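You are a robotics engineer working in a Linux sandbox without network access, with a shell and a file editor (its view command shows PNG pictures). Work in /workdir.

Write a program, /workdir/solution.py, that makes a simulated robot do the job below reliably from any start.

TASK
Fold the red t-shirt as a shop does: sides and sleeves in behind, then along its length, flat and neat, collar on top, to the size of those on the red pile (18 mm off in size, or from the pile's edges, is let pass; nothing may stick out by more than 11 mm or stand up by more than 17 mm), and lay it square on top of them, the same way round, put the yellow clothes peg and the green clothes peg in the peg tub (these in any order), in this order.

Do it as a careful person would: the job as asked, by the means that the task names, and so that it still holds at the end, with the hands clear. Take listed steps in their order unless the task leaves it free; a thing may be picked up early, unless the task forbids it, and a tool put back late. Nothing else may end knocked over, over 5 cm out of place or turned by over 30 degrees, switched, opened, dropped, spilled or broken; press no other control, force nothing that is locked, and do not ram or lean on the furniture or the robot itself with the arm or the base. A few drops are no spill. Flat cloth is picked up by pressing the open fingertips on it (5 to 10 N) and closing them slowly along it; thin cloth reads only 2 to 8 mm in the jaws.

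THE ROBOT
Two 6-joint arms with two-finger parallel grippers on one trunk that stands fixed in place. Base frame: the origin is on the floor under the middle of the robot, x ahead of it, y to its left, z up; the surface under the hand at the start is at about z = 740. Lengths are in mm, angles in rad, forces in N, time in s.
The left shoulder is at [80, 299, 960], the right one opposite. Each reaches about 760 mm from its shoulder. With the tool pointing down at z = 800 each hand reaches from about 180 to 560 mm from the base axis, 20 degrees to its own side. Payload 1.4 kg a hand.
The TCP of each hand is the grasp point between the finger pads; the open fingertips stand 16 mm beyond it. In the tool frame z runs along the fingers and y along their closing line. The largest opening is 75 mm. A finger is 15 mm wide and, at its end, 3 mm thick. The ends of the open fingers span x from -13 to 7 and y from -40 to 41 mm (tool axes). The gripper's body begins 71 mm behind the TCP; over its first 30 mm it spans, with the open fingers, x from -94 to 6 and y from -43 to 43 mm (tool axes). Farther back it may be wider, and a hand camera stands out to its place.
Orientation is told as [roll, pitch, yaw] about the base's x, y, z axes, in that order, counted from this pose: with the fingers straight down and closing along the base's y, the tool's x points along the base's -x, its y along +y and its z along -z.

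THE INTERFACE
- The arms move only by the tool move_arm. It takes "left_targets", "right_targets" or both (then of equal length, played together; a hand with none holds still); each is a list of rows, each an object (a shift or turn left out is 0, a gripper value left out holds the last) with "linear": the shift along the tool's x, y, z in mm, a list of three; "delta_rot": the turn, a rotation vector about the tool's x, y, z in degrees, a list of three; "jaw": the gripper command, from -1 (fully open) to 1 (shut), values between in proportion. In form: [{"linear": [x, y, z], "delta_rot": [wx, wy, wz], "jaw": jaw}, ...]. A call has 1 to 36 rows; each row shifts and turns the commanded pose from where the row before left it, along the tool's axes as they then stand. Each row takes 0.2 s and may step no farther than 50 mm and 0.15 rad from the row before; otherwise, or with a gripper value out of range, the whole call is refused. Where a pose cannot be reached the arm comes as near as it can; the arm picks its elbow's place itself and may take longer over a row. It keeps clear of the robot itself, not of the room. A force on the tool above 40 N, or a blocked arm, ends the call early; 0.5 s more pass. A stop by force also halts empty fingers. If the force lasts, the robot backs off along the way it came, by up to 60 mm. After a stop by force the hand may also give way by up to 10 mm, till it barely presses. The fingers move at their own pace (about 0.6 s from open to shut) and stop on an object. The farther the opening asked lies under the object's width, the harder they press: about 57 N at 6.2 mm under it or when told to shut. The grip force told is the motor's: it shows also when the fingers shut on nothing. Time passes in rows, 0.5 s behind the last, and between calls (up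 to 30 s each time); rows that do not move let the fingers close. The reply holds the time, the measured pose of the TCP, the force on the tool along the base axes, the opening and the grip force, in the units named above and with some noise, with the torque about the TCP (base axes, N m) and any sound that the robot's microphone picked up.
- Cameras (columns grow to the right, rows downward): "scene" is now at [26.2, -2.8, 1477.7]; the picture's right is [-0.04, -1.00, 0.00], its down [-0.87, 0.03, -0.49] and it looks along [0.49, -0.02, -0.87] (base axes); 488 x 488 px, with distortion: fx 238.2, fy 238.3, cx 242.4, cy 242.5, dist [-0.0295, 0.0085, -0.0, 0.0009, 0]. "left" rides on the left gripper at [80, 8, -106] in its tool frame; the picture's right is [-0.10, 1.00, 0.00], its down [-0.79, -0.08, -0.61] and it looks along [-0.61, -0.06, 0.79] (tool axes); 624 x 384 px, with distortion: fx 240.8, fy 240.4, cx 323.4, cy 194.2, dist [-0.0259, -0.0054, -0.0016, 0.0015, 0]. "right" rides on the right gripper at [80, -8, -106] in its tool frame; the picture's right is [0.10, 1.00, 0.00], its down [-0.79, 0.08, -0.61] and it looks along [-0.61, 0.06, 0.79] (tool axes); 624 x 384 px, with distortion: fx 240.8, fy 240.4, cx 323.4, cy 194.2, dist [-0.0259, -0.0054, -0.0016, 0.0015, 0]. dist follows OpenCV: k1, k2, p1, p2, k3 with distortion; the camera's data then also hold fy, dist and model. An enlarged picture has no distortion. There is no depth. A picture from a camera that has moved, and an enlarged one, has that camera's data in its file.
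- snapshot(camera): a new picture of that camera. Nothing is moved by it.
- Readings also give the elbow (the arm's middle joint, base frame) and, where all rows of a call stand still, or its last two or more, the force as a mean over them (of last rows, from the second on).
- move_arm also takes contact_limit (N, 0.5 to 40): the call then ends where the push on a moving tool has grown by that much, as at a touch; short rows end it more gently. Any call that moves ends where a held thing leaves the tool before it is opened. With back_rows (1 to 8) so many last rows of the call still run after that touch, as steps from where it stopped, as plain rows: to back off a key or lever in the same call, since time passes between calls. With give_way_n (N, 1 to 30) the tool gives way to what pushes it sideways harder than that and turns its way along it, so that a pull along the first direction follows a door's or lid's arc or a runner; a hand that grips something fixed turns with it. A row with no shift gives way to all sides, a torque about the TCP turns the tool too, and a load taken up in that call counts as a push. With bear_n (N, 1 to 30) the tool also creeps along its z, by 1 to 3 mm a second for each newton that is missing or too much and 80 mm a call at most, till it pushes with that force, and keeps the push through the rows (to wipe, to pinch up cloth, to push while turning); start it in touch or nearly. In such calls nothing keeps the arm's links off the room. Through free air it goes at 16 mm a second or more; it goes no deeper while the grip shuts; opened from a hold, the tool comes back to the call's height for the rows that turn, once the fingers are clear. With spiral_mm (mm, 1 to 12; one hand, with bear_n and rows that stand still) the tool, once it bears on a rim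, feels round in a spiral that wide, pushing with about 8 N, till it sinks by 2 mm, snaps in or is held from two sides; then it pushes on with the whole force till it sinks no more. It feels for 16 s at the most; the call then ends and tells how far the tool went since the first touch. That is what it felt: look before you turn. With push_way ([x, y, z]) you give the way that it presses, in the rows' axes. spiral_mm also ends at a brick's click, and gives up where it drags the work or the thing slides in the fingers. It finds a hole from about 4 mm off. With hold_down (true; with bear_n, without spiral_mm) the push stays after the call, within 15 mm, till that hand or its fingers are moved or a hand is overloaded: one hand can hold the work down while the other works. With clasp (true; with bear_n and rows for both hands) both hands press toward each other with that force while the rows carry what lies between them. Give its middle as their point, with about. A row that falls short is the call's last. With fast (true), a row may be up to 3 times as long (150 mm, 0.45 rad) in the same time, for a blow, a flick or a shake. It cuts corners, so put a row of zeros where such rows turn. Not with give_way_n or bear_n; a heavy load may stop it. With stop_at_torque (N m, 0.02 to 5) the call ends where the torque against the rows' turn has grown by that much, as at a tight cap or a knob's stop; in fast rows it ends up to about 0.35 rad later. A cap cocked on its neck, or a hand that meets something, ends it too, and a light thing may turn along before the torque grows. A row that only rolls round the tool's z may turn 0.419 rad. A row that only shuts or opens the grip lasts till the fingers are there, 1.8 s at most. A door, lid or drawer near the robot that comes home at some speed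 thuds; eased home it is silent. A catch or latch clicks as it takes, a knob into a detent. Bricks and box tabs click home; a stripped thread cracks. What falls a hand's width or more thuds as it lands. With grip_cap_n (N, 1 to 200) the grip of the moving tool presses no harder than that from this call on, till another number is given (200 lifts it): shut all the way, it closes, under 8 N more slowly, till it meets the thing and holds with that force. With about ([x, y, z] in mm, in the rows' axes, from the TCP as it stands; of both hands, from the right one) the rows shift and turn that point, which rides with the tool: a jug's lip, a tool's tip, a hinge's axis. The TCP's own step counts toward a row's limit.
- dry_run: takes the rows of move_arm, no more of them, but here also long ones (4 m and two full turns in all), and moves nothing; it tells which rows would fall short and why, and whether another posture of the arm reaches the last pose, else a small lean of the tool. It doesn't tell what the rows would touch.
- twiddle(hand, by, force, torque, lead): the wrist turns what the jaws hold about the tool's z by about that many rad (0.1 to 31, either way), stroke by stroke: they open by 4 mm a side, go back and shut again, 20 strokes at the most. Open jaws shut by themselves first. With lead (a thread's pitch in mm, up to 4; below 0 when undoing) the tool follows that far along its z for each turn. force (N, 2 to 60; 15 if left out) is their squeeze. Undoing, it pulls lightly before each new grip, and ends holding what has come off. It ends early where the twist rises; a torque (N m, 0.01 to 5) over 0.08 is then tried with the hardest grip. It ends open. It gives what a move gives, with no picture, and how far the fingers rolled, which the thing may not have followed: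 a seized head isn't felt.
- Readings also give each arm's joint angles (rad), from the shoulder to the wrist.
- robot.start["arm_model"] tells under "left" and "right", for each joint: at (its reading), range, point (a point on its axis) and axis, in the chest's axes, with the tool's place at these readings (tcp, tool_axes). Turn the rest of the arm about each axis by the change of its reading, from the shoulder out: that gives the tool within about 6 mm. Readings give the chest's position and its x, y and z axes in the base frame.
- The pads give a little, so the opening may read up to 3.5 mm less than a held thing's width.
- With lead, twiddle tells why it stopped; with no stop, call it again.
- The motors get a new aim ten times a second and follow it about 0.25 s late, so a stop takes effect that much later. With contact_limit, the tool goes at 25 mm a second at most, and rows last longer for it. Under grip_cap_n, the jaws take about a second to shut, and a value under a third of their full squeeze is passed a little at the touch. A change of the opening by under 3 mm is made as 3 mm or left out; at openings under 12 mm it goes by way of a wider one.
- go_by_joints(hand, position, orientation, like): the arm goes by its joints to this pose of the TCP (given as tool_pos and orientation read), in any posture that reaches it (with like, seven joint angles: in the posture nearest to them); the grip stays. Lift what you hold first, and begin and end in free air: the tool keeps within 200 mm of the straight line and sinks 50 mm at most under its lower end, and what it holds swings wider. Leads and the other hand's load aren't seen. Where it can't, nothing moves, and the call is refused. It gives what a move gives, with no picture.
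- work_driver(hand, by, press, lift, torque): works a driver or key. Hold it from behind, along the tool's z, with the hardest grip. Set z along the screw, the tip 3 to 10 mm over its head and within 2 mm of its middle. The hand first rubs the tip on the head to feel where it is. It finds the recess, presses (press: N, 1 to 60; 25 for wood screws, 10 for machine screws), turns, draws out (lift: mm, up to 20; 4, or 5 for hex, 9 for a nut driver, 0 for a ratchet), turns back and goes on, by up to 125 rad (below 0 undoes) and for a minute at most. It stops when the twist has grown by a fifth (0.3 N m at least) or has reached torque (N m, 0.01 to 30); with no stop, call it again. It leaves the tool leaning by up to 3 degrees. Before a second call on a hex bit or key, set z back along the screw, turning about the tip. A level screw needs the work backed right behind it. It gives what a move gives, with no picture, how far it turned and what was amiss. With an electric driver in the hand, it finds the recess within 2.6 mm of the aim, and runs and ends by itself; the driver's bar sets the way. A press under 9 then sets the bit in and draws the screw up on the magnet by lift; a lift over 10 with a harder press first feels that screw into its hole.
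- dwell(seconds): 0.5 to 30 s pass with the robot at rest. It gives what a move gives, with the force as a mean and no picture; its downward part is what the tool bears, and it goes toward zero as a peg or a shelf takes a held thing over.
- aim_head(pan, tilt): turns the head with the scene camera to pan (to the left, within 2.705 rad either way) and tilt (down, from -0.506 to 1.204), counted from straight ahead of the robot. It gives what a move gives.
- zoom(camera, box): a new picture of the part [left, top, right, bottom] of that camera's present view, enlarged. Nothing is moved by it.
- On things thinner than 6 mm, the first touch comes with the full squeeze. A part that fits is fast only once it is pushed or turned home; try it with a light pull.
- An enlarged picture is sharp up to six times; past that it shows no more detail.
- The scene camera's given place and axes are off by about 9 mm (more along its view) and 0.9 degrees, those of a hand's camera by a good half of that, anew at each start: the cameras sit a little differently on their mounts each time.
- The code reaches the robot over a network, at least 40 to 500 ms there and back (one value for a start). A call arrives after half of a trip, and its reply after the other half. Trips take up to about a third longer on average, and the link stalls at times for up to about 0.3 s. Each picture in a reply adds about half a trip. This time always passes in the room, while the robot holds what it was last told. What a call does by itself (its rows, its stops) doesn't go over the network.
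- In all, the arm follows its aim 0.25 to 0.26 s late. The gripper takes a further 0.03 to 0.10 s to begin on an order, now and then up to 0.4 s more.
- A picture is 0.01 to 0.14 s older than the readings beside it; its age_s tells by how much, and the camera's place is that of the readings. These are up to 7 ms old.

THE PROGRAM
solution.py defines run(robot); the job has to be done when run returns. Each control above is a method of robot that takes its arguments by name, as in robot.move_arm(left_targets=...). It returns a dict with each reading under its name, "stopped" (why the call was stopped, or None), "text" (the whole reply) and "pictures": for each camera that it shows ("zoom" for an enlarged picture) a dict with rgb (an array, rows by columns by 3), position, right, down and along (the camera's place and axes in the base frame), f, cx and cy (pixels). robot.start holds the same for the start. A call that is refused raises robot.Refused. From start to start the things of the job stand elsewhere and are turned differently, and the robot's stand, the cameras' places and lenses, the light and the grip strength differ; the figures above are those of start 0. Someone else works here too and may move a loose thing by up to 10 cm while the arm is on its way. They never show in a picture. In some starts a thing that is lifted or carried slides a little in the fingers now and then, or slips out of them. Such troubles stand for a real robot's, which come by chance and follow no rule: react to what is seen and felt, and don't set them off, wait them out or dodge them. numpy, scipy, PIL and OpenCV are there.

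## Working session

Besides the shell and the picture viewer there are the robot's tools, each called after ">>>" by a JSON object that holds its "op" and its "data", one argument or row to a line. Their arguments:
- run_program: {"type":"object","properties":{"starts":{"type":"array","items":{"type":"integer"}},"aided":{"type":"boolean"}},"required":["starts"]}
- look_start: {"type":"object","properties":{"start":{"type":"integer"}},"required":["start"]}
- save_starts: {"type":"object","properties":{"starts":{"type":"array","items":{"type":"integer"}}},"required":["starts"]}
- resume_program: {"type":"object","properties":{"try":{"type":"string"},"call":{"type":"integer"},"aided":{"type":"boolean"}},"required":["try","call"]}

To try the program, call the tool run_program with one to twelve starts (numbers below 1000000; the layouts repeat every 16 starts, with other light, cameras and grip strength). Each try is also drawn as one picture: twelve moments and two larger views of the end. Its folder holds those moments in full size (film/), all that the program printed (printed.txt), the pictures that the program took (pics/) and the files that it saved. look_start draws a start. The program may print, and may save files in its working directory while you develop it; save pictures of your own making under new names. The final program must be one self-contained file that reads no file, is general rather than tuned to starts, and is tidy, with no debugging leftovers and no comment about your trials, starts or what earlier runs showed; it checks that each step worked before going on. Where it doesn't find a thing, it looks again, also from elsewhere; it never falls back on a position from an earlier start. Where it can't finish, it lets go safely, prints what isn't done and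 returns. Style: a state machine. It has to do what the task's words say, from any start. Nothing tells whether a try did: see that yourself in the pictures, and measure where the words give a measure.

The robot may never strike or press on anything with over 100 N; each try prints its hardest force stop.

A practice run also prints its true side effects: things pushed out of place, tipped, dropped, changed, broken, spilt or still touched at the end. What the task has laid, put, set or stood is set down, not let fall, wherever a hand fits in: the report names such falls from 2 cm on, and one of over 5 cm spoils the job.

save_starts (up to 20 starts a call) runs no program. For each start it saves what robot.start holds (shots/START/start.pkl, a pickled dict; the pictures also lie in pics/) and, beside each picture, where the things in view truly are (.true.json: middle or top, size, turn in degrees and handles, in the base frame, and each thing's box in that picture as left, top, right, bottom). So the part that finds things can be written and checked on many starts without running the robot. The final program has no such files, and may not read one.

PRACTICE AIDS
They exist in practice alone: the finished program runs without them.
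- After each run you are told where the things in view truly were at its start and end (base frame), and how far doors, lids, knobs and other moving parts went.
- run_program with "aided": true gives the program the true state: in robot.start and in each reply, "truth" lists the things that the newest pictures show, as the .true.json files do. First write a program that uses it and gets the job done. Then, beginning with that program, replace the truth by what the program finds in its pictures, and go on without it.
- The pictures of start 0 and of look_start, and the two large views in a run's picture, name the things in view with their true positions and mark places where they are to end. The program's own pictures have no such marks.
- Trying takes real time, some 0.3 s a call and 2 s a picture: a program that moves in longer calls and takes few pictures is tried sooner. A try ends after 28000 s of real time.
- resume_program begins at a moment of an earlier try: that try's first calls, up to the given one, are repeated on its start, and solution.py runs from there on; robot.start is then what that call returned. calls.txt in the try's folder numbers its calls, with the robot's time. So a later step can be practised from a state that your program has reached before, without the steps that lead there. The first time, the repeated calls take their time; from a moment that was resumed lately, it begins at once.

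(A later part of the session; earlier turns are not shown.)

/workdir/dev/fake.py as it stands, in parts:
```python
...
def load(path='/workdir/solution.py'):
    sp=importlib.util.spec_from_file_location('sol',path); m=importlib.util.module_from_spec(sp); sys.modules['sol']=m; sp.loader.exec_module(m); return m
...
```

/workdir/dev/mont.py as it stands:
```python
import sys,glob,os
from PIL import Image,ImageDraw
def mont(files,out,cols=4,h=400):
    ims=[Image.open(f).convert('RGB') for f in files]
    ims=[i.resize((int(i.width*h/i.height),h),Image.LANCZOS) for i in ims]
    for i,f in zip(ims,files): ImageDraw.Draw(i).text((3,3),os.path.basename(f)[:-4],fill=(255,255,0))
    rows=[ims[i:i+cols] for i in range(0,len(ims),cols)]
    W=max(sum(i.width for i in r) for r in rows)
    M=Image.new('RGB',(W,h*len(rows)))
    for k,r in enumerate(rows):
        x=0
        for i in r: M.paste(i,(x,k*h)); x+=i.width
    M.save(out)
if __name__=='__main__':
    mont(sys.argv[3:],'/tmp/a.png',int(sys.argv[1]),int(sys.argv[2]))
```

```bash
cd /workdir; cat dev/e4.py dev/devlog.py; cat runs/014_start4/log.txt
```

```text
PARK = {"left": (np.array([290., 190, 930]), attitude(-0.3)), "right": (np.array([250., -520, 930]), attitude(-0.7))}
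def err(body, side):
    a = body.arms[side]; p, R = a.pose(); g, G = a.goal()
    return f"{side} err {p-g} dq {np.degrees(a.joints-a.aim)}"
def calibrate(body, eyes):
    body.travel(PARK)
    view = eyes.aim(-0.3, 1.0)
    shirt = find_flat_shirt(view)
    close = eyes.close_up(shirt.world(SHIRT))
    shots = []
    yc = shirt.origin[1]
    for side, a, b in (("right", (320, max(yc - 250, -480)), (600, 0)), ("left", (310, -190), (540, min(yc + 330, 170)))):
        arm = body.arms[side]
        for pose in survey_poses(arm, shirt, a, b, 14):
            try: body.travel({side: pose})
            except Trouble: continue
            log(err(body, side))
            shots.append((side, arm.joints, eyes.hand_picture(side)))
        body.travel({side: PARK[side]})
        eyes.fit_mount(side, [p for s, q, p in shots if s == side])
    shirt, mis = eyes.fit_arms(shots, shirt)
    eyes.fit_scene(close, shirt)
    log('misfit', mis); log('shirt', shirt.origin, np.degrees(shirt.angle))
    pickle.dump((body.robot.start, shots, vars(close), shirt.origin, shirt.angle), open('cal.pkl', 'wb'))
    eyes.scene()
    return shirt

def level(arm, p, yaw, p0=0.):
    for pitch in np.arange(p0, 0.8, 0.03):
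        if arm.solve((p, attitude(yaw, pitch))) is not None and arm.solve((p + [0, 0, 35], attitude(yaw, pitch))) is not None:
            pitch += 0.03 * (pitch > 0)
            return p + [0, 0, 7 * np.sin(pitch)], attitude(yaw, pitch)
    raise Trouble('no reach %s' % p)
def pinch(body, poses, opening, rows, force):
    body.travel({s: (p + [0, 0, 35], R) for s, (p, R) in poses.items()}, widths={s: opening for s in poses})
    heights = [24, 14, 7, 2, 0, 0, 0] + [0] * rows + [0, 0]
    forces = [0, 0, 0, 0, .3, .6, .85] + list(np.linspace(.88, 1.12, rows)) + [1.14, 1.16]
    widths = [opening] * 7 + list(np.linspace(opening, 0, rows + 1)[1:]) + [0, 0]
    tracks = {}
    for s, (p, R) in poses.items():
        arm = body.arms[s]; qs = [arm.reach((p + h * UP, R)) for h in heights]
        tracks[s] = [q + arm.give(q, force * f) for q, f in zip(qs, forces)]
    body.run(tracks, {s: widths for s in poses}, settle=False)
    for s in poses: log('closed', s, body.arms[s].pose()[0] - poses[s][0], body.arms[s].width, np.degrees(body.arms[s].aim - body.arms[s].joints))
    body.follow({s: [(p + h * UP, R) for h in (0, 10, 20)] for s, (p, R) in poses.items()})
    for s in poses: log(err(body, s))
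def run(robot):
    try: run1(robot)
    except Trouble as e:
        print('trouble', e); log('trouble', e); robot.snapshot(camera='scene')
def run1(robot):
    lay = layout_of(robot); robot = Spy(robot)
    body = Body(robot); eyes = Eyes(body); L, R = body.arms['left'], body.arms['right']
    shirt = calibrate(body, eyes)
    def shot(name, hands=()):
        v = eyes.close_up(np.array([[200, 200], [750, -500]]), 40); save_pic(name, v.rgb); pickle.dump(vars(v), open(name + '.pkl', 'wb'))
        for s in hands: save_pic(name + s, eyes.hand_picture(s)['rgb'])
        return v
    uL, yawL, opening, rows, force, yhem = {0: (48, -1.25, 40, 8, 7, 130), 6: (60, -1.25, 30, 4, 7, 10), 4: (25, -1.1, 40, 10, 7, -20), 12: (18, -0.5, 40, 6, 5, -10), 15: (18, -0.8, 30, 8, 9, 150), 5: (10, -1.1, 50, 12, 7, -50)}[lay]
    pL = at(shirt.world([uL, 107]), CLOTH)
    pinch(body, {'left': level(L, pL, yawL)}, opening, rows, force)
    shot('a0', ['left'])
    uR = 450; pR = at(shirt.world([uR, 107]), CLOTH)
    free = uR - uL - opening / 2 * abs(np.sin(yawL))
    for h in range(60, 300, 10):
        W = np.array([260, max(pL[1] + 50, 30), CLOTH + h])
        slack = max(0, np.linalg.norm(pR - W) + 0.1 * h - free)
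        guess = pR[:2] + slack * unit((W - pR)[:2])
        if np.linalg.norm(guess - R.base) < 625: break
    log('W', W, guess, slack)
    body.glide({'left': (W, attitude(yawL - 0.2, 0.1))})
    v = shot('a1')
    upper = Outline([SHIRT, PRINT], lambda u, v: (u > 285) & (v > -190))
    gs = [Frame(guess - Frame((0, 0), shirt.angle + a).world([uR, 107]), shirt.angle + a) for a in (0, -.2, -.4)]
    f, share = fit_pattern(v, upper, gs + [shirt])
    pR = at(f.world([uR, 107]), CLOTH); log('upper', pR, np.degrees(f.angle), share)
    yawR = 0.5 * R.outward(pR) + 0.5 * f.angle
    pinch(body, {'right': level(R, pR, yawR)}, opening, rows, force)
    shot('a2', ['right'])
    g = {s: body.arms[s].goal() for s in SIDES}
    span0 = np.linalg.norm(g['right'][0] - g['left'][0]); span = free
    log('span', span0, span)
    mid0 = (g['right'][0] + g['left'][0]) / 2; d0 = unit(g['right'][0] - g['left'][0]); ang0 = bearing(d0); el0 = np.arcsin(d0[2])
    mid1 = np.array([715, yhem - uL - span / 2, 1135.]); mid2 = np.array([280, mid1[1], 752.])
    end = {'left': attitude(max(yawL - np.pi / 2, -2.2)), 'right': attitude(yawR - f.angle - np.pi / 2, 0.2)}
    def hands(mid, ang, el, span, tools):
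        return {s: (mid + k * span / 2 * at(heading(ang) * np.cos(el), np.sin(el)), tools[s]) for s, k in (('left', -1), ('right', 1))}
    n = 18; path = []
    for t in np.arange(1, n + 1) / n:
        mid = mid0 + (mid1 - mid0) * np.array([t ** 1.5, t, min(1, t * 1.4)]); e = min(1, 2.5 * t)
        path.append(hands(mid, ang0 + (-np.pi / 2 - ang0) * t, el0 * (1 - e), span0 + (span - span0) * e, {s: blend(g[s], (g[s][0], end[s]), t)[1] for s in SIDES}))
    body.follow({s: [p[s] for p in path] for s in SIDES})
    for s in SIDES: log(err(body, s))
    save_pic('a3', eyes.scene().rgb)
    n = 20; path = []
    for t in np.arange(1, n + 1) / n:
        path.append(hands(mid1 + (mid2 - mid1) * np.array([t, t, t ** 1.1]), -np.pi / 2, 0, span, end))
    body.follow({s: [p[s] for p in path] for s in SIDES})
    for s in SIDES: log(err(body, s))
    shot('a4', SIDES)
    body.grip({s: [25] for s in SIDES})
    g = {s: body.arms[s].goal() for s in SIDES}
    body.glide({s: (g[s][0] + [0, 0, 100], g[s][1]) for s in SIDES})
    body.travel(PARK)
    shot('a5')
    print('t', robot.t)


# ================================================================ DEV
import pickle, time
np.set_printoptions(precision=1, suppress=True, linewidth=200)
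LOGF = open('log.txt', 'a')
def log(*a):
    print(*a, file=LOGF, flush=True)
class Spy:
    def __init__(self, robot):
        self._r = robot; self.start = robot.start; self.Refused = robot.Refused; self.n = 0; self.t = robot.start.get('time_s', 0); self.truth = robot.start.get('truth')
    def __getattr__(self, name):
        f = getattr(self._r, name)
        def g(**k):
            r = f(**k); self.n += 1
            if name == 'dry_run' and 'every row' in r['text']: return r
            rows = max([len(v) for kk, v in k.items() if kk.endswith('targets')] + [0])
            opts = {kk: v for kk, v in k.items() if not kk.endswith('targets')}
            t = r.get('time_s', self.t); self.t = t
            if r.get('truth'): self.truth = r['truth']
            extra = [l for l in r['text'].split('\n') if not l.startswith(('left_', 'right_', 'left joints', 'right joints', 'chest', 'head', 'time_s', 'truth'))]
            st = ''
            if 'left_width' in r and name in ('move_arm', 'dwell', 'go_by_joints'):
                st = ' '.join(f"{s[0]}:w{r[s+'_width']} F{r[s+'_wrist_force']}" for s in SIDES if s + '_targets' in k or name != 'move_arm')
            log(f"  #{self.n} t={t} {name} {rows or ''} {opts or ''} {st} {r['stopped'] or ''} {' | '.join(extra)[:300] if name not in ('snapshot','zoom') else ''}")
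            self.last = r
            return r
        return g
def save_pic(name, rgb):
    cv2.imwrite(name + '.jpg', rgb[:, :, ::-1], [cv2.IMWRITE_JPEG_QUALITY, 93])
def layout_of(robot):
    H = [(197,-104),(188,-188),(248,-257),(234,-245),(234,-295),(264,-282),(184,-245),(200,-200),(234,-95),(194,-100),(184,-245),(234,-245),(284,-195),(234,-245),(192,-98),(256,-90)]
    T = {t['name']: t for t in robot.start['truth']}
    C = np.array(T['red t-shirt']['own_corners'])[:2, :2].mean(0)
    c = [i for i, h in enumerate(H) if np.linalg.norm(C - h) < 3]
    if len(c) > 1:
        g = T['green clothes peg']['centre'][0]
        c = [{342: 3, 269: 11, 379: 13, 281: 6, 301: 10}[min((342, 269, 379, 281, 301), key=lambda v: abs(v - g))]]
    return c[0]
  #2 t=2.7 move_arm 10  l:w75.1 F[0.6, 0.4, -0.5] r:w75.1 F[-0.2, -0.9, -0.3]  
  #3 t=3.9 aim_head  {'pan': -0.3, 'tilt': 1.0}   
  #4 t=3.9 snapshot  {'camera': 'scene'}   
  #5 t=3.9 zoom  {'camera': 'scene', 'box': [187, 164, 366, 343]}   
  #7 t=6.8 move_arm 8  r:w75.1 F[0.6, 0.3, 0.2]  
right err [-3.3  0.4 -2.7] dq [-0.   0.4  0.1  0.2  0.5 -0.6]
  #8 t=6.8 snapshot  {'camera': 'right'}   
  #10 t=10.1 move_arm 12  r:w75.1 F[-4.5, 2.1, -0.9]  
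right err [-0.9  2.9 -1.6] dq [ 0.3  0.2  0.   0.2 -0.2 -0.4]
  #11 t=10.1 snapshot  {'camera': 'right'}   
  #13 t=12.8 move_arm 9  r:w75.1 F[-1.3, 0.7, -0.5]  
right err [-3.7  1.1  1.6] dq [ 0.2 -0.2 -0.3  1.   0.7  0.3]
  #14 t=12.8 snapshot  {'camera': 'right'}   
  #16 t=15.7 move_arm 10  r:w75.1 F[2.1, 1.2, 0.5]  
right err [-2.3  2.  -6. ] dq [ 0.3  1.   0.1  0.3 -0.4 -0.4]
  #17 t=15.7 snapshot  {'camera': 'right'}   
  #19 t=18.1 move_arm 8  r:w75.1 F[-0.8, -0.4, -0.2]  
right err [-3.6 -2.5 -4.6] dq [-0.3  0.5  0.5  0.1  0.2  0.5]
  #20 t=18.1 snapshot  {'camera': 'right'}   
  #22 t=20.5 move_arm 7  r:w75.1 F[0.8, 0.8, -0.1]  
right err [-1.5  0.1 -1.1] dq [0.1 0.1 0.2 0.1 0.3 0.6]
  #23 t=20.5 snapshot  {'camera': 'right'}   
  #25 t=24.3 move_arm 14  r:w75.1 F[7.2, -1.9, 0.3]  
right err [ -4.8  -0.3 -14.3] dq [-0.   1.5  0.3  0.   0.4 -0. ]
  #26 t=24.3 snapshot  {'camera': 'right'}   
  #28 t=26.6 move_arm 7  r:w75.1 F[6.2, 2.4, 1.1]  
right err [ -1.9   4.3 -10.2] dq [ 0.3  1.   0.3 -0.6 -0.5 -0.2]
  #29 t=26.6 snapshot  {'camera': 'right'}   
  #31 t=28.5 move_arm 5  r:w75.1 F[2.6, 0.6, -0.5]  
right err [ -5.8  -0.1 -15.5] dq [ 0.2  1.5  0.5 -0.  -0.2 -0.1]
  #32 t=28.5 snapshot  {'camera': 'right'}   
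  #34 t=31.1 move_arm 9  r:w75.1 F[-0.3, -1.2, -0.5]  
right err [-4.4 -2.5 -2.6] dq [-0.3  0.3  0.4  0.3  0.2  0.4]
  #35 t=31.1 snapshot  {'camera': 'right'}   
  #37 t=34.2 move_arm 11  r:w75.1 F[-0.4, 0.7, -1.0]  
right err [-2.4  0.9 -2.8] dq [ 0.3  0.   0.6 -0.5 -0.1 -0.4]
  #38 t=34.2 snapshot  {'camera': 'right'}   
  #40 t=37.7 move_arm 13  r:w75.1 F[3.1, 0.7, 2.0]  
right err [-1.3 -1.6 -1.7] dq [-0.1 -0.1  0.5 -0.1  0.1  0.5]
  #41 t=37.7 snapshot  {'camera': 'right'}   
  #43 t=40.4 move_arm 8  r:w75.1 F[-2.1, -0.6, -1.5]  
right err [-2.1  1.2 -6.9] dq [ 0.2  1.3 -0.7  0.4 -0.2 -0.3]
  #44 t=40.4 snapshot  {'camera': 'right'}   
  #46 t=42.6 move_arm 7  r:w75.1 F[-0.5, -0.4, -0.4]  
right err [-3.4  0.2 -2.1] dq [ 0.2 -0.1  0.7 -0.1 -0.1  0. ]
  #47 t=42.6 snapshot  {'camera': 'right'}   
  #49 t=47.9 move_arm 22  r:w75.1 F[0.5, 0.4, -0.1]  
  #51 t=52.6 move_arm 19  l:w75.1 F[1.4, -2.0, 2.1]  
left err [-1.   0.4 -4.1] dq [ 0.1  0.1  0.4 -0.   0.1  0.4]
  #52 t=52.6 snapshot  {'camera': 'left'}   
  #54 t=55.6 move_arm 10  l:w75.1 F[0.1, -2.4, -0.3]  
left err [-1.7  2.  -7.5] dq [ 0.1  0.8  0.2 -0.   0.  -0.1]
  #55 t=55.6 snapshot  {'camera': 'left'}   
  #57 t=58.1 move_arm 8  l:w75.1 F[0.3, 2.6, -1.5]  
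left err [-1.4 -2.1  5.4] dq [ 0.1 -0.5 -0.1 -0.3 -0.3  0.1]
  #58 t=58.1 snapshot  {'camera': 'left'}   
  #60 t=60.8 move_arm 9  l:w75.1 F[-2.7, 2.5, -0.7]  
left err [-3.1  5.1 -8.1] dq [-0.1  0.4  1.1  0.   0.2  0.3]
  #61 t=60.8 snapshot  {'camera': 'left'}   
  #63 t=64.1 move_arm 12  l:w75.1 F[1.4, -0.9, -0.9]  
left err [-1.1  0.6 -2.4] dq [ 0.1  0.4 -0.   0.1 -0.   0. ]
  #64 t=64.1 snapshot  {'camera': 'left'}   
  #66 t=67.4 move_arm 12  l:w75.1 F[-2.3, 1.1, -0.6]  
left err [-2.7  3.3 -5.1] dq [-0.   0.3  0.1  0.8  0.1 -0. ]
  #67 t=67.4 snapshot  {'camera': 'left'}   
  #69 t=69.7 move_arm 6  l:w75.1 F[-0.9, 0.8, -1.3]  
left err [-0.6  0.2 -1.6] dq [ 0.  -0.1  0.5 -0.3 -0.1 -0.4]
  #70 t=69.7 snapshot  {'camera': 'left'}   
  #72 t=71.8 move_arm 6  l:w75.1 F[1.1, -1.6, 0.3]  
left err [-1.8 -0.2 -3.8] dq [ 0.2  0.2  0.5 -0.4  0.2 -0.1]
  #73 t=71.8 snapshot  {'camera': 'left'}   
  #75 t=73.8 move_arm 6  l:w75.1 F[0.5, 0.8, -0.1]  
left err [-5.4 -2.4 -1.4] dq [ 0.5  0.1  0.1 -0.1 -0.4 -0.1]
  #76 t=73.8 snapshot  {'camera': 'left'}   
  #78 t=76.7 move_arm 9  l:w75.1 F[1.3, -0.5, -0.3]  
left err [ -1.1   8.8 -18.5] dq [-0.5  1.3  1.1 -0.3  0.6  0.1]
  #79 t=76.7 snapshot  {'camera': 'left'}   
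  #81 t=79.6 move_arm 10  l:w75.1 F[-3.2, 2.9, -1.6]  
left err [-0.3  0.5  3.1] dq [ 0.  -0.4 -0.   0.   0.  -0.1]
  #82 t=79.6 snapshot  {'camera': 'left'}   
  #84 t=82.3 move_arm 9  l:w75.1 F[-1.0, 0.4, -1.1]  
left err [-4.3  3.5 -8.3] dq [ 0.1 -0.3  2.  -0.4  0.1 -0. ]
  #85 t=82.3 snapshot  {'camera': 'left'}   
  #87 t=85.2 move_arm 10  l:w75.1 F[0.4, -0.3, 0.8]  
left err [-0.4 -0.7 -2.5] dq [ 0.1  0.2  0.3 -0.5  0.  -0.1]
  #88 t=85.2 snapshot  {'camera': 'left'}   
  #90 t=87.5 move_arm 7  l:w75.1 F[-0.6, 0.0, -0.3]  
left err [-1.3 -0.1 -3.7] dq [ 0.1  0.   0.8 -0.6  0.  -0. ]
  #91 t=87.5 snapshot  {'camera': 'left'}   
  #93 t=90.8 move_arm 11  l:w75.1 F[-1.9, -0.5, -0.9]  
misfit [ 2.2  6.5  6.8  7.6  1.4  4.7  9.  10.9  4.1  2.4 10.4  7.7  1.6  5.9  4.5  2.3  4.2  4.1  3.6  1.5  1.8  2.2  7.4  2.4  4.8  2.7  7.9  7.5]
shirt [ 222.5 -298.7] -1.9204065513866853
  #94 t=90.8 snapshot  {'camera': 'scene'}   
  #96 t=99.1 move_arm 13  l:w40.0 F[-0.1, 1.4, 0.2]  
  #98 t=104.0 move_arm 20  l:w3.1 F[1.2, -1.9, 9.6]  
closed left [-3.3  0.4  2.3] 3.1 [-0.2  3.3  1.4  0.2  0.5  0.1]
  #100 t=106.0 move_arm 5  l:w3.1 F[-0.2, 0.7, -1.5]  
left err [-3.7  1.5 -7.8] dq [ 0.2  0.6  0.5 -0.4 -0.4  0. ]
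  #101 t=106.0 zoom  {'camera': 'scene', 'box': [120, 169, 317, 367]}   
  #102 t=106.0 snapshot  {'camera': 'left'}   
W [260.   30.  802.5] [ 605.3 -166.7] 81.16114776710981
  #104 t=109.5 move_arm 12  l:w3.1 F[-0.3, -0.2, -0.7]  
  #105 t=109.5 zoom  {'camera': 'scene', 'box': [120, 169, 317, 367]}   
upper [ 609.6 -175.7  742.5] -28.519721693274327 0.8969957081545065
  #107 t=114.0 move_arm 18  r:w40.0 F[0.3, 1.3, 0.5]  
  #109 t=118.7 move_arm 20  r:w2.9 F[-4.1, -1.1, 8.0]  
closed right [-7.3 -0.9 -3.4] 2.9 [ 0.   3.3  1.1  2.2 -0.6  0.3]
  #111 t=120.6 move_arm 6  r:w2.9 F[2.4, -0.4, -0.3]  
right err [-3.9 -1.1 -3.3] dq [-0.   0.   0.6  0.2 -0.  -0.3]
  #112 t=120.6 zoom  {'camera': 'scene', 'box': [120, 169, 317, 367]}   
  #113 t=120.6 snapshot  {'camera': 'right'}   
span 407.3414823167346 407.1758527987713
  #115 t=126.9 move_arm 26  l:w2.9 F[-2.0, 0.5, -1.5] r:w2.9 F[5.1, -0.4, 2.0]  
left err [ -0.9  -3.3 -25.6] dq [ 0.3  0.2  2.3  0.7 -0.   0.3]
right err [  1.2   1.8 -19. ] dq [ 0.2  0.8  0.8  0.6 -0.2 -0.8]
  #116 t=126.9 snapshot  {'camera': 'scene'}   
  #118 t=132.5 move_arm 23  l:w2.5 F[0.4, 0.5, 1.7] r:w2.7 F[0.2, 0.3, 1.1]  
left err [ 1.4 -0.5 -0.5] dq [-0.   0.2 -0.1 -0.2  0.3 -0.1]
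right err [-1.   4.1  0.6] dq [-0.1 -0.2  0.1  0.7 -0.9  0.2]
  #119 t=132.5 zoom  {'camera': 'scene', 'box': [120, 169, 317, 367]}   
  #120 t=132.5 snapshot  {'camera': 'left'}   
  #121 t=132.5 snapshot  {'camera': 'right'}   
  #122 t=134.0 move_arm 1  l:w24.7 F[-0.8, 1.0, -0.9] r:w24.7 F[0.0, -0.4, 0.9]  
  #124 t=136.2 move_arm 7  l:w24.7 F[-0.7, 0.7, 0.2] r:w24.7 F[-0.3, -0.6, 0.3]  
  #126 t=140.9 move_arm 20  l:w24.7 F[-1.4, -0.3, 0.3] r:w24.7 F[0.2, 0.0, -0.3]  
  #127 t=140.9 zoom  {'camera': 'scene', 'box': [120, 169, 317, 367]}   
```

```bash
cd /workdir; python dev/mont.py 3 480 runs/014_start4/a2.jpg runs/014_start4/a4.jpg runs/014_start4/a5.jpg runs/014_start5/a2.jpg runs/014_start5/a4.jpg runs/014_start5/a5.jpg runs/014_start6/a2.jpg runs/014_start6/a4.jpg runs/014_start6/a5.jpg && echo ok
```

```text
ok
```

View /tmp/a.png

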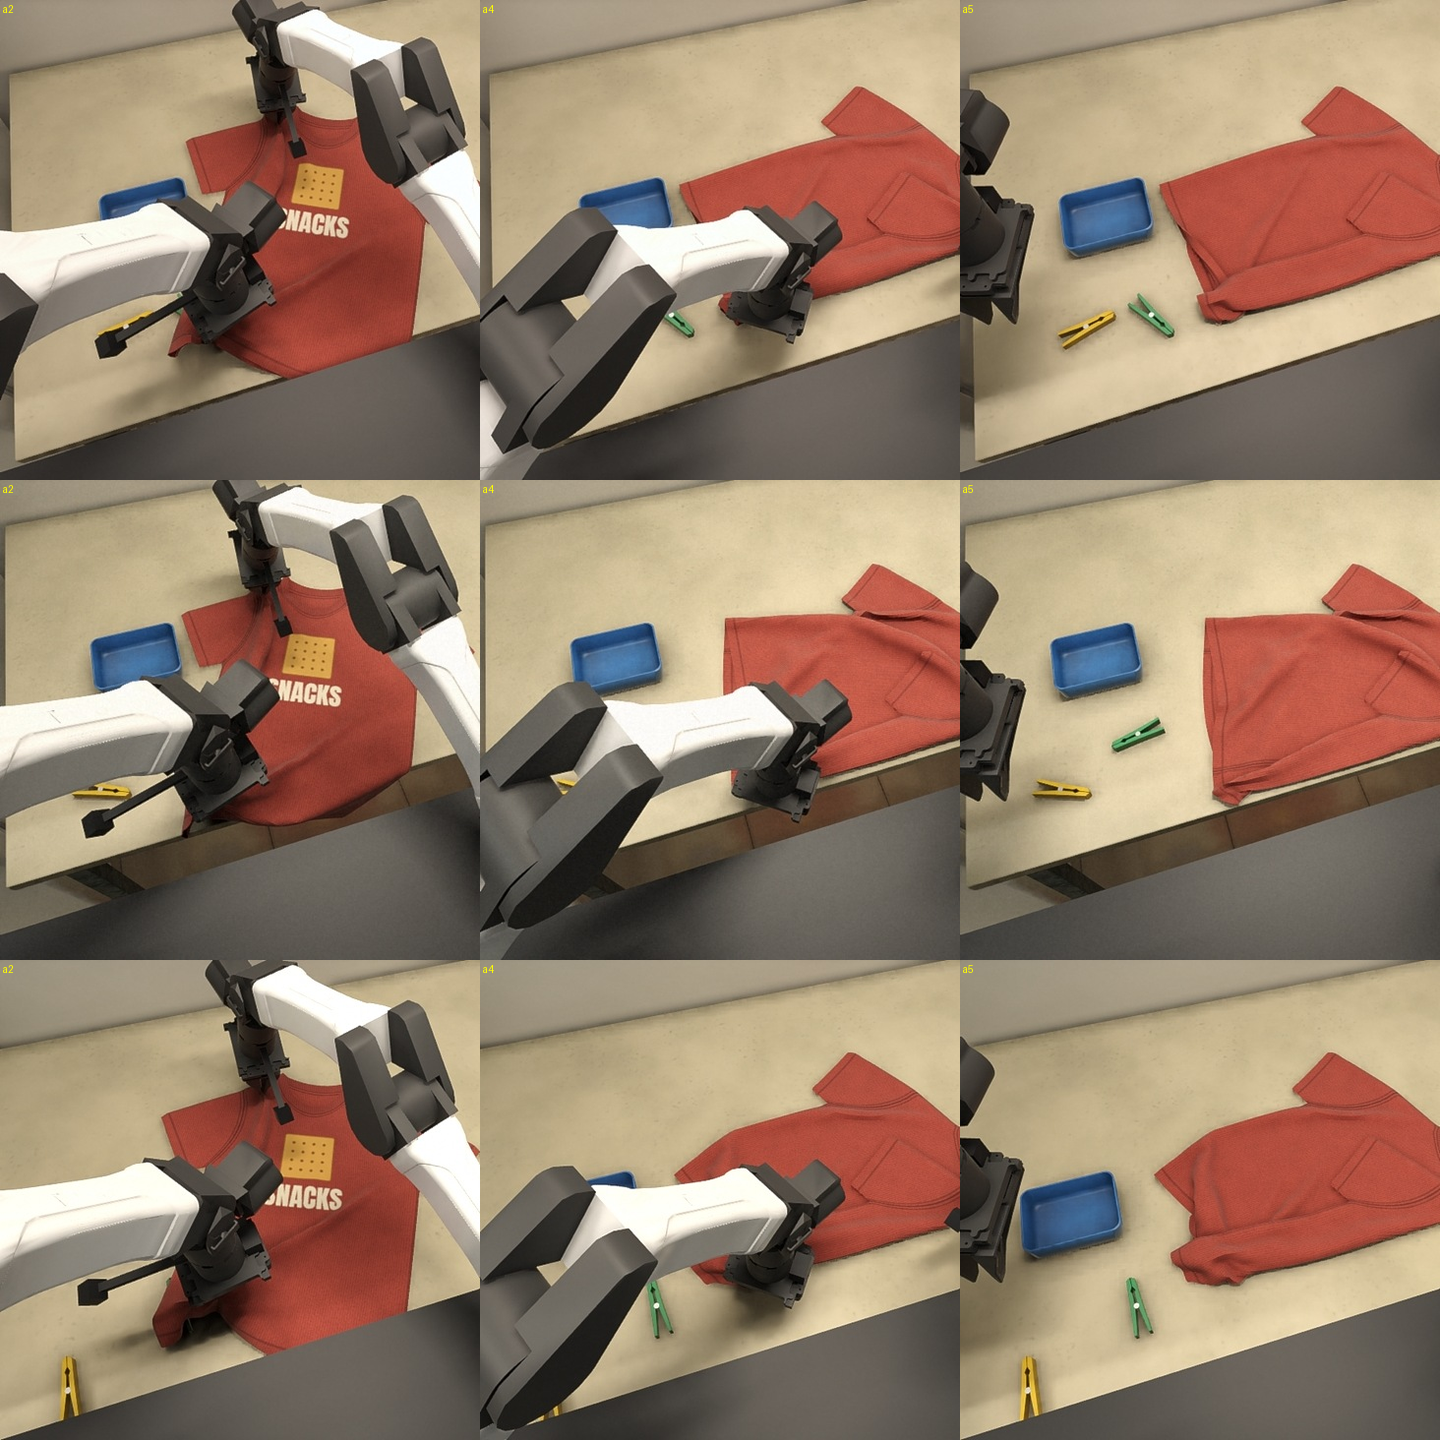

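```bash
cd /workdir; ls runs/014_start4 runs/014_start4/film runs/014_start4/pics | head -100; cat dev/rect.py
```

```text
runs/014_start4:
a0.jpg
a0.pkl
a0left.jpg
a1.jpg
a1.pkl
a2.jpg
a2.pkl
a2right.jpg
a3.jpg
a4.jpg
a4.pkl
a4left.jpg
a4right.jpg
a5.jpg
a5.pkl
cal.pkl
calls.txt
film
film.png
log.txt
pics
printed.txt
solution.py

runs/014_start4/film:
00_0s.png
01_10s.png
02_21s.png
03_34s.png
04_48s.png
05_61s.png
06_80s.png
07_91s.png
08_104s.png
09_119s.png
10_127s.png
11_141s.png

runs/014_start4/pics:
000_left.json
000_left.png
000_right.json
000_right.png
000_scene.json
000_scene.png
004_scene.json
004_scene.png
005_zoom.json
005_zoom.png
008_right.json
008_right.png
012_right.json
012_right.png
015_right.json
015_right.png
019_right.json
019_right.png
022_right.json
022_right.png
025_right.json
025_right.png
029_right.json
029_right.png
033_right.json
033_right.png
036_right.json
036_right.png
039_right.json
039_right.png
043_right.json
043_right.png
046_right.json
046_right.png
050_right.json
050_right.png
053_right.json
053_right.png
059_left.json
059_left.png
063_left.json
063_left.png
066_left.json
066_left.png
070_left.json
070_left.png
073_left.json
073_left.png
077_left.json
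077_left.png
080_left.json
080_left.png
083_left.json
083_left.png
087_left.json
087_left.png
090_left.json
090_left.png
094_left.json
094_left.png
import numpy as np, json, cv2, sys
def load(f):
    c=json.load(open(f[:-4]+'.json')); c={k:(np.array(v,float) if isinstance(v,list) else v) for k,v in c.items()}
    c['rgb']=cv2.imread(f)[:,:,::-1].copy(); return c
def project(c,P):
    d=np.asarray(P,float)-c['position']; z=d@c['along']; x=d@c['right']/z; y=d@c['down']/z
    if 'dist' in c:
        k1,k2,p1,p2,k3=c['dist']; r=x*x+y*y; g=1+k1*r+k2*r*r+k3*r**3
        x,y=x*g+2*p1*x*y+p2*(r+2*x*x), y*g+p1*(r+2*y*y)+2*p2*x*y
    return np.stack([c['cx']+c['f']*x,c['cy']+c.get('fy',c['f'])*y],-1)
def top(c,x0,x1,y0,y1,z=742,s=1.0,grid=True):
    X,Y=np.meshgrid(np.arange(x1,x0,-s),np.arange(y1,y0,-s),indexing='ij')
    uv=project(c,np.stack([X,Y,np.full_like(X,z)],-1)).astype(np.float32)
    im=cv2.remap(c['rgb'],uv[...,0],uv[...,1],cv2.INTER_CUBIC)
    if grid:
        for x in range(int(np.ceil(x0/100))*100,int(x1),100):
            r=int((x1-x)/s); im[r:r+1,::4]=(0,0,255); cv2.putText(im,str(x),(2,r),0,0.4,(0,0,255))
        for y in range(int(np.ceil(y0/100))*100,int(y1),100):
            r=int((y1-y)/s); im[::4,r:r+1]=(0,0,255); cv2.putText(im,str(y),(r,12),0,0.4,(0,0,255))
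    return im
if __name__=='__main__':
    a=[float(v) for v in sys.argv[2:]]
    cv2.imwrite('/tmp/a.png',top(load(sys.argv[1]),*a)[:,:,::-1])
```

View /workdir/runs/014_start4/film.png

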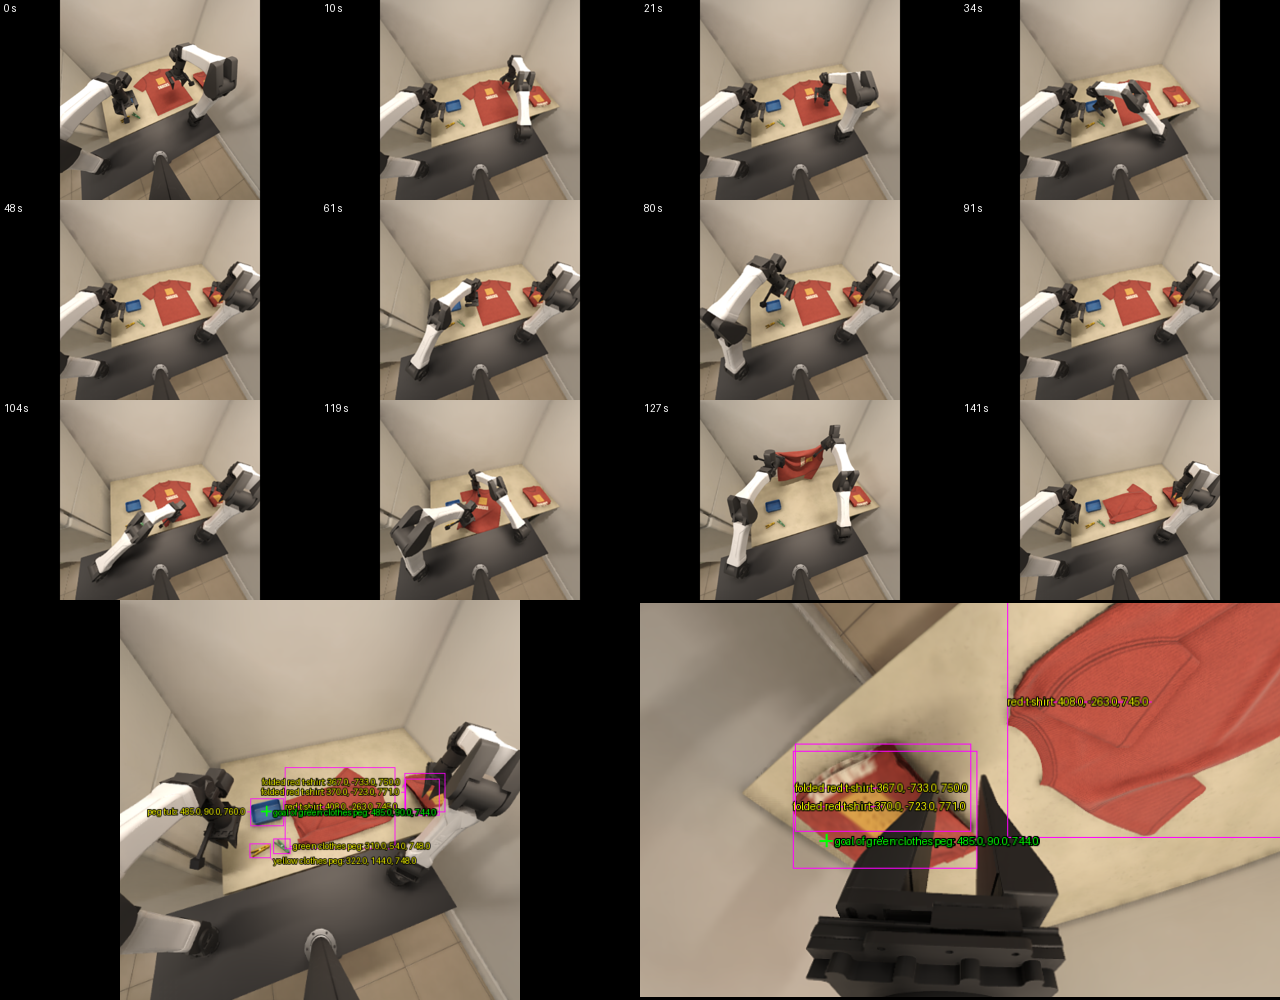

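```bash
cd /workdir; ls runs/014_start4/pics | tail -30; ls runs/014_start5/film runs/014_start6/film; python dev/mont.py 3 520 runs/014_start4/a3.jpg runs/014_start5/a3.jpg runs/014_start6/a3.jpg runs/014_start4/a4left.jpg runs/014_start5/a4left.jpg runs/014_start6/a4left.jpg  runs/014_start4/a4right.jpg runs/014_start5/a4right.jpg runs/014_start6/a4right.jpg; cat dev/mont.py
```

```text
094_left.json
094_left.png
097_left.json
097_left.png
101_left.json
101_left.png
104_left.json
104_left.png
108_scene.json
108_scene.png
116_zoom.json
116_zoom.png
117_left.json
117_left.png
120_zoom.json
120_zoom.png
129_zoom.json
129_zoom.png
130_right.json
130_right.png
134_scene.json
134_scene.png
137_zoom.json
137_zoom.png
138_left.json
138_left.png
139_right.json
139_right.png
146_zoom.json
146_zoom.png
runs/014_start5/film:
00_0s.png
01_11s.png
02_25s.png
03_42s.png
04_54s.png
05_68s.png
06_79s.png
07_90s.png
08_104s.png
09_130s.png
10_137s.png
11_153s.png

runs/014_start6/film:
00_0s.png
01_10s.png
02_29s.png
03_44s.png
04_57s.png
05_75s.png
06_87s.png
07_108s.png
08_121s.png
09_136s.png
10_154s.png
11_171s.png
import sys,glob,os
from PIL import Image,ImageDraw
def mont(files,out,cols=4,h=400):
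    ims=[Image.open(f).convert('RGB') for f in files]
    ims=[i.resize((int(i.width*h/i.height),h),Image.LANCZOS) for i in ims]
    for i,f in zip(ims,files): ImageDraw.Draw(i).text((3,3),os.path.basename(f)[:-4],fill=(255,255,0))
    rows=[ims[i:i+cols] for i in range(0,len(ims),cols)]
    W=max(sum(i.width for i in r) for r in rows)
    M=Image.new('RGB',(W,h*len(rows)))
    for k,r in enumerate(rows):
        x=0
        for i in r: M.paste(i,(x,k*h)); x+=i.width
    M.save(out)
if __name__=='__main__':
    mont(sys.argv[3:],'/tmp/a.png',int(sys.argv[1]),int(sys.argv[2]))
```

View /tmp/a.png

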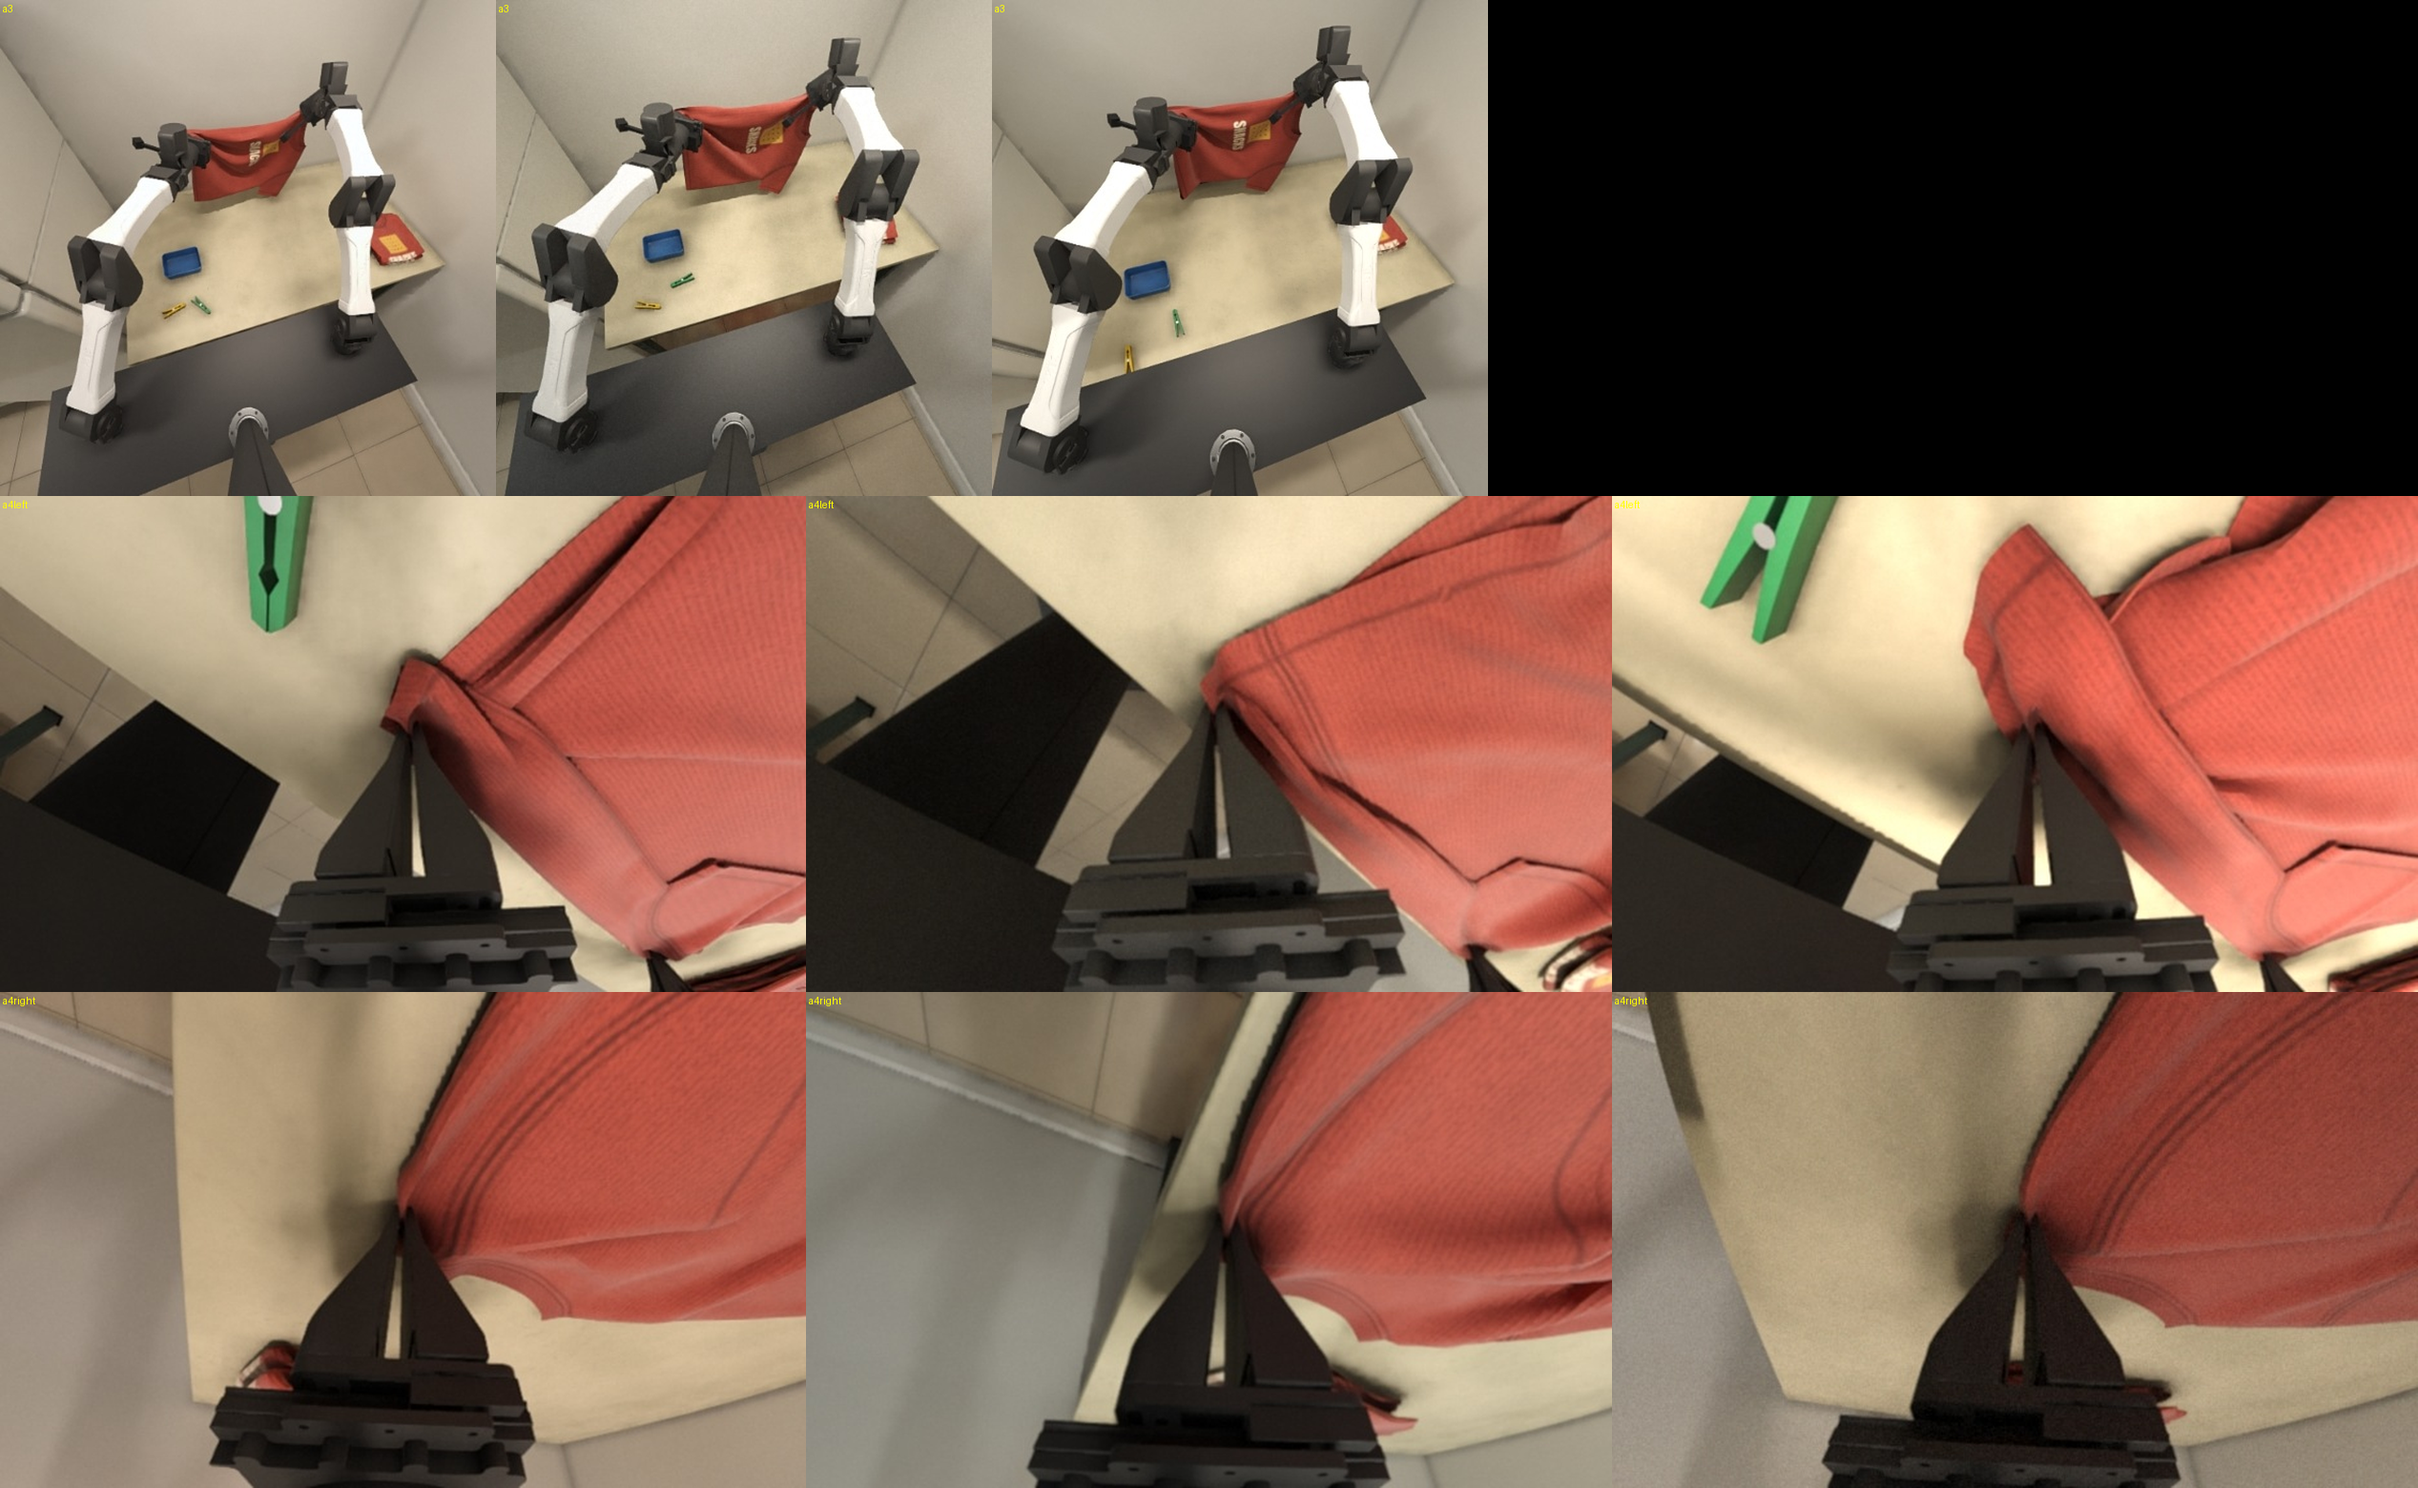

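```bash
cd /workdir; ls shots shots/0 shots/0/pics; python - <<'E'
import json
t=json.load(open('shots/0/pics/000_scene.true.json'))
print(json.dumps(t)[:3000])
E
cat dev/fake.py dev/t_fake.py
```

```text
shots:
0
1
10
11
12
13
14
15
2
3
4
5
6
7
8
9

shots/0:
pics
start.pkl

shots/0/pics:
000_left.json
000_left.png
000_left.true.json
000_right.json
000_right.png
000_right.true.json
000_scene.json
000_scene.png
000_scene.true.json
{"time_s": 0.0, "things": [{"name": "red t-shirt", "centre": [457.0, -104.0, 742.0], "corners": [[584.0, -378.0, 742.0], [584.0, 170.0, 742.0], [197.0, 78.0, 742.0], [197.0, -286.0, 743.0]], "top_z": 748.0, "own_corners": [[197.0, 78.0, 742.0], [197.0, -286.0, 743.0], [584.0, -378.0, 742.0], [584.0, 170.0, 742.0]], "lies_open": 1.0, "neck": [681.0, -104.0, 742.0], "box": [191, 208, 332, 313]}, {"name": "yellow clothes peg", "centre": [304.0, 363.0, 748.0], "size": [80.0, 23.0, 16.0], "yaw": 162.0, "tilt": 0, "foot_top_z": [740.0, 756.0], "box": [121, 270, 139, 295]}, {"name": "tub", "top": [435.0, 290.0, 744.0], "size": [123.0, 88.0], "yaw": -90.0}, {"name": "green clothes peg", "centre": [339.0, 225.0, 748.0], "size": [80.0, 23.0, 16.0], "yaw": -67.0, "tilt": 0, "foot_top_z": [740.0, 756.0], "box": [158, 265, 183, 280]}, {"name": "peg tub", "centre": [435.0, 290.0, 760.0], "size": [135.0, 100.0, 40.0], "yaw": -90.0, "tilt": 0, "foot_top_z": [740.0, 780.0], "box": [132, 230, 176, 260]}]}
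"""kinematic stand-in to catch coding errors before a real run"""
import sys,pickle,numpy as np,importlib.util,os,json,glob
def load(path='/workdir/solution.py'):
    sp=importlib.util.spec_from_file_location('sol',path); m=importlib.util.module_from_spec(sp); sys.modules['sol']=m; sp.loader.exec_module(m); return m
class Fake:
    class Refused(Exception): pass
    def __init__(s,m,st):
        s.m=m; s.start=st; s.A={h:m.Arm(h,st) for h in m.SIDES}; s.cmd={h:s.A[h].command for h in s.A}; s.r={k:v for k,v in st.items() if k!='arm_model'}; s.r.update(text='',stopped=None,time_s=0.); s.trace=[]
    def move_arm(s,**k):
        n=0
        for h in s.A:
            rows=k.get(h+'_targets',[]); n=max(n,len(rows)); assert len(rows)<=36
            for row in rows:
                p,R=s.cmd[h]; d=np.array(row.get('linear',[0,0,0.])); w=np.radians(row.get('delta_rot',[0,0,0.]))
                assert np.linalg.norm(d)<=50 and np.linalg.norm(w)<=0.15
                s.cmd[h]=p,R=p+R@d,R@s.m.turn(w)
                q=s.A[h].unchain(p+R@s.m.TIP,R[None])[0]
                s.r[h+'_joint angles']=list(np.r_[q[:2],0,q[2:]])
                if 'jaw' in row: s.r[h+'_width']=max(3,(1-row['jaw'])*37.5)
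        s.r['time_s']+=0.2*n+0.5
        return dict(s.r)
    def dry_run(s,**k): return dict(text='every row is in reach',stopped=None)
    def __getattr__(s,name):
        def f(**k):
            r=dict(s.r); P=dict(s.start['pictures']); P['zoom']=P['scene']; r['pictures']=P; return r
        return f
import sys; sys.path.insert(0,'/workdir/dev')
from fake import *
os.makedirs('/tmp/f',exist_ok=True); os.chdir('/tmp/f'); open('log.txt','w')
m=load(); del sys.modules['sol']
for s in map(int,sys.argv[1:]):
    st=pickle.load(open(f'/workdir/shots/{s}/start.pkl','rb'))
    T={}
    for f in glob.glob(f'/workdir/shots/{s}/pics/*.true.json'):
        for t in json.load(open(f))['things']: T[t['name']]=t
    st['truth']=list(T.values()); t=T['red t-shirt']; hem=np.array(t['own_corners'])[:2,:2].mean(0)
    m.find_flat_shirt=lambda v: m.Frame(hem,m.bearing(np.array(t['neck'][:2])-hem))
    m.Eyes.fit_arms=lambda self,shots,shirt:(shirt,0); m.Eyes.fit_scene=lambda *a:0; m.Eyes.fit_mount=lambda *a:0
    m.fit_pattern=lambda v,o,g:(g[min(1,len(g)-1)],1)
    try: m.run(Fake(m,st))
    except Exception as e:
        import traceback; print(s,traceback.format_exc()[-500:])
```

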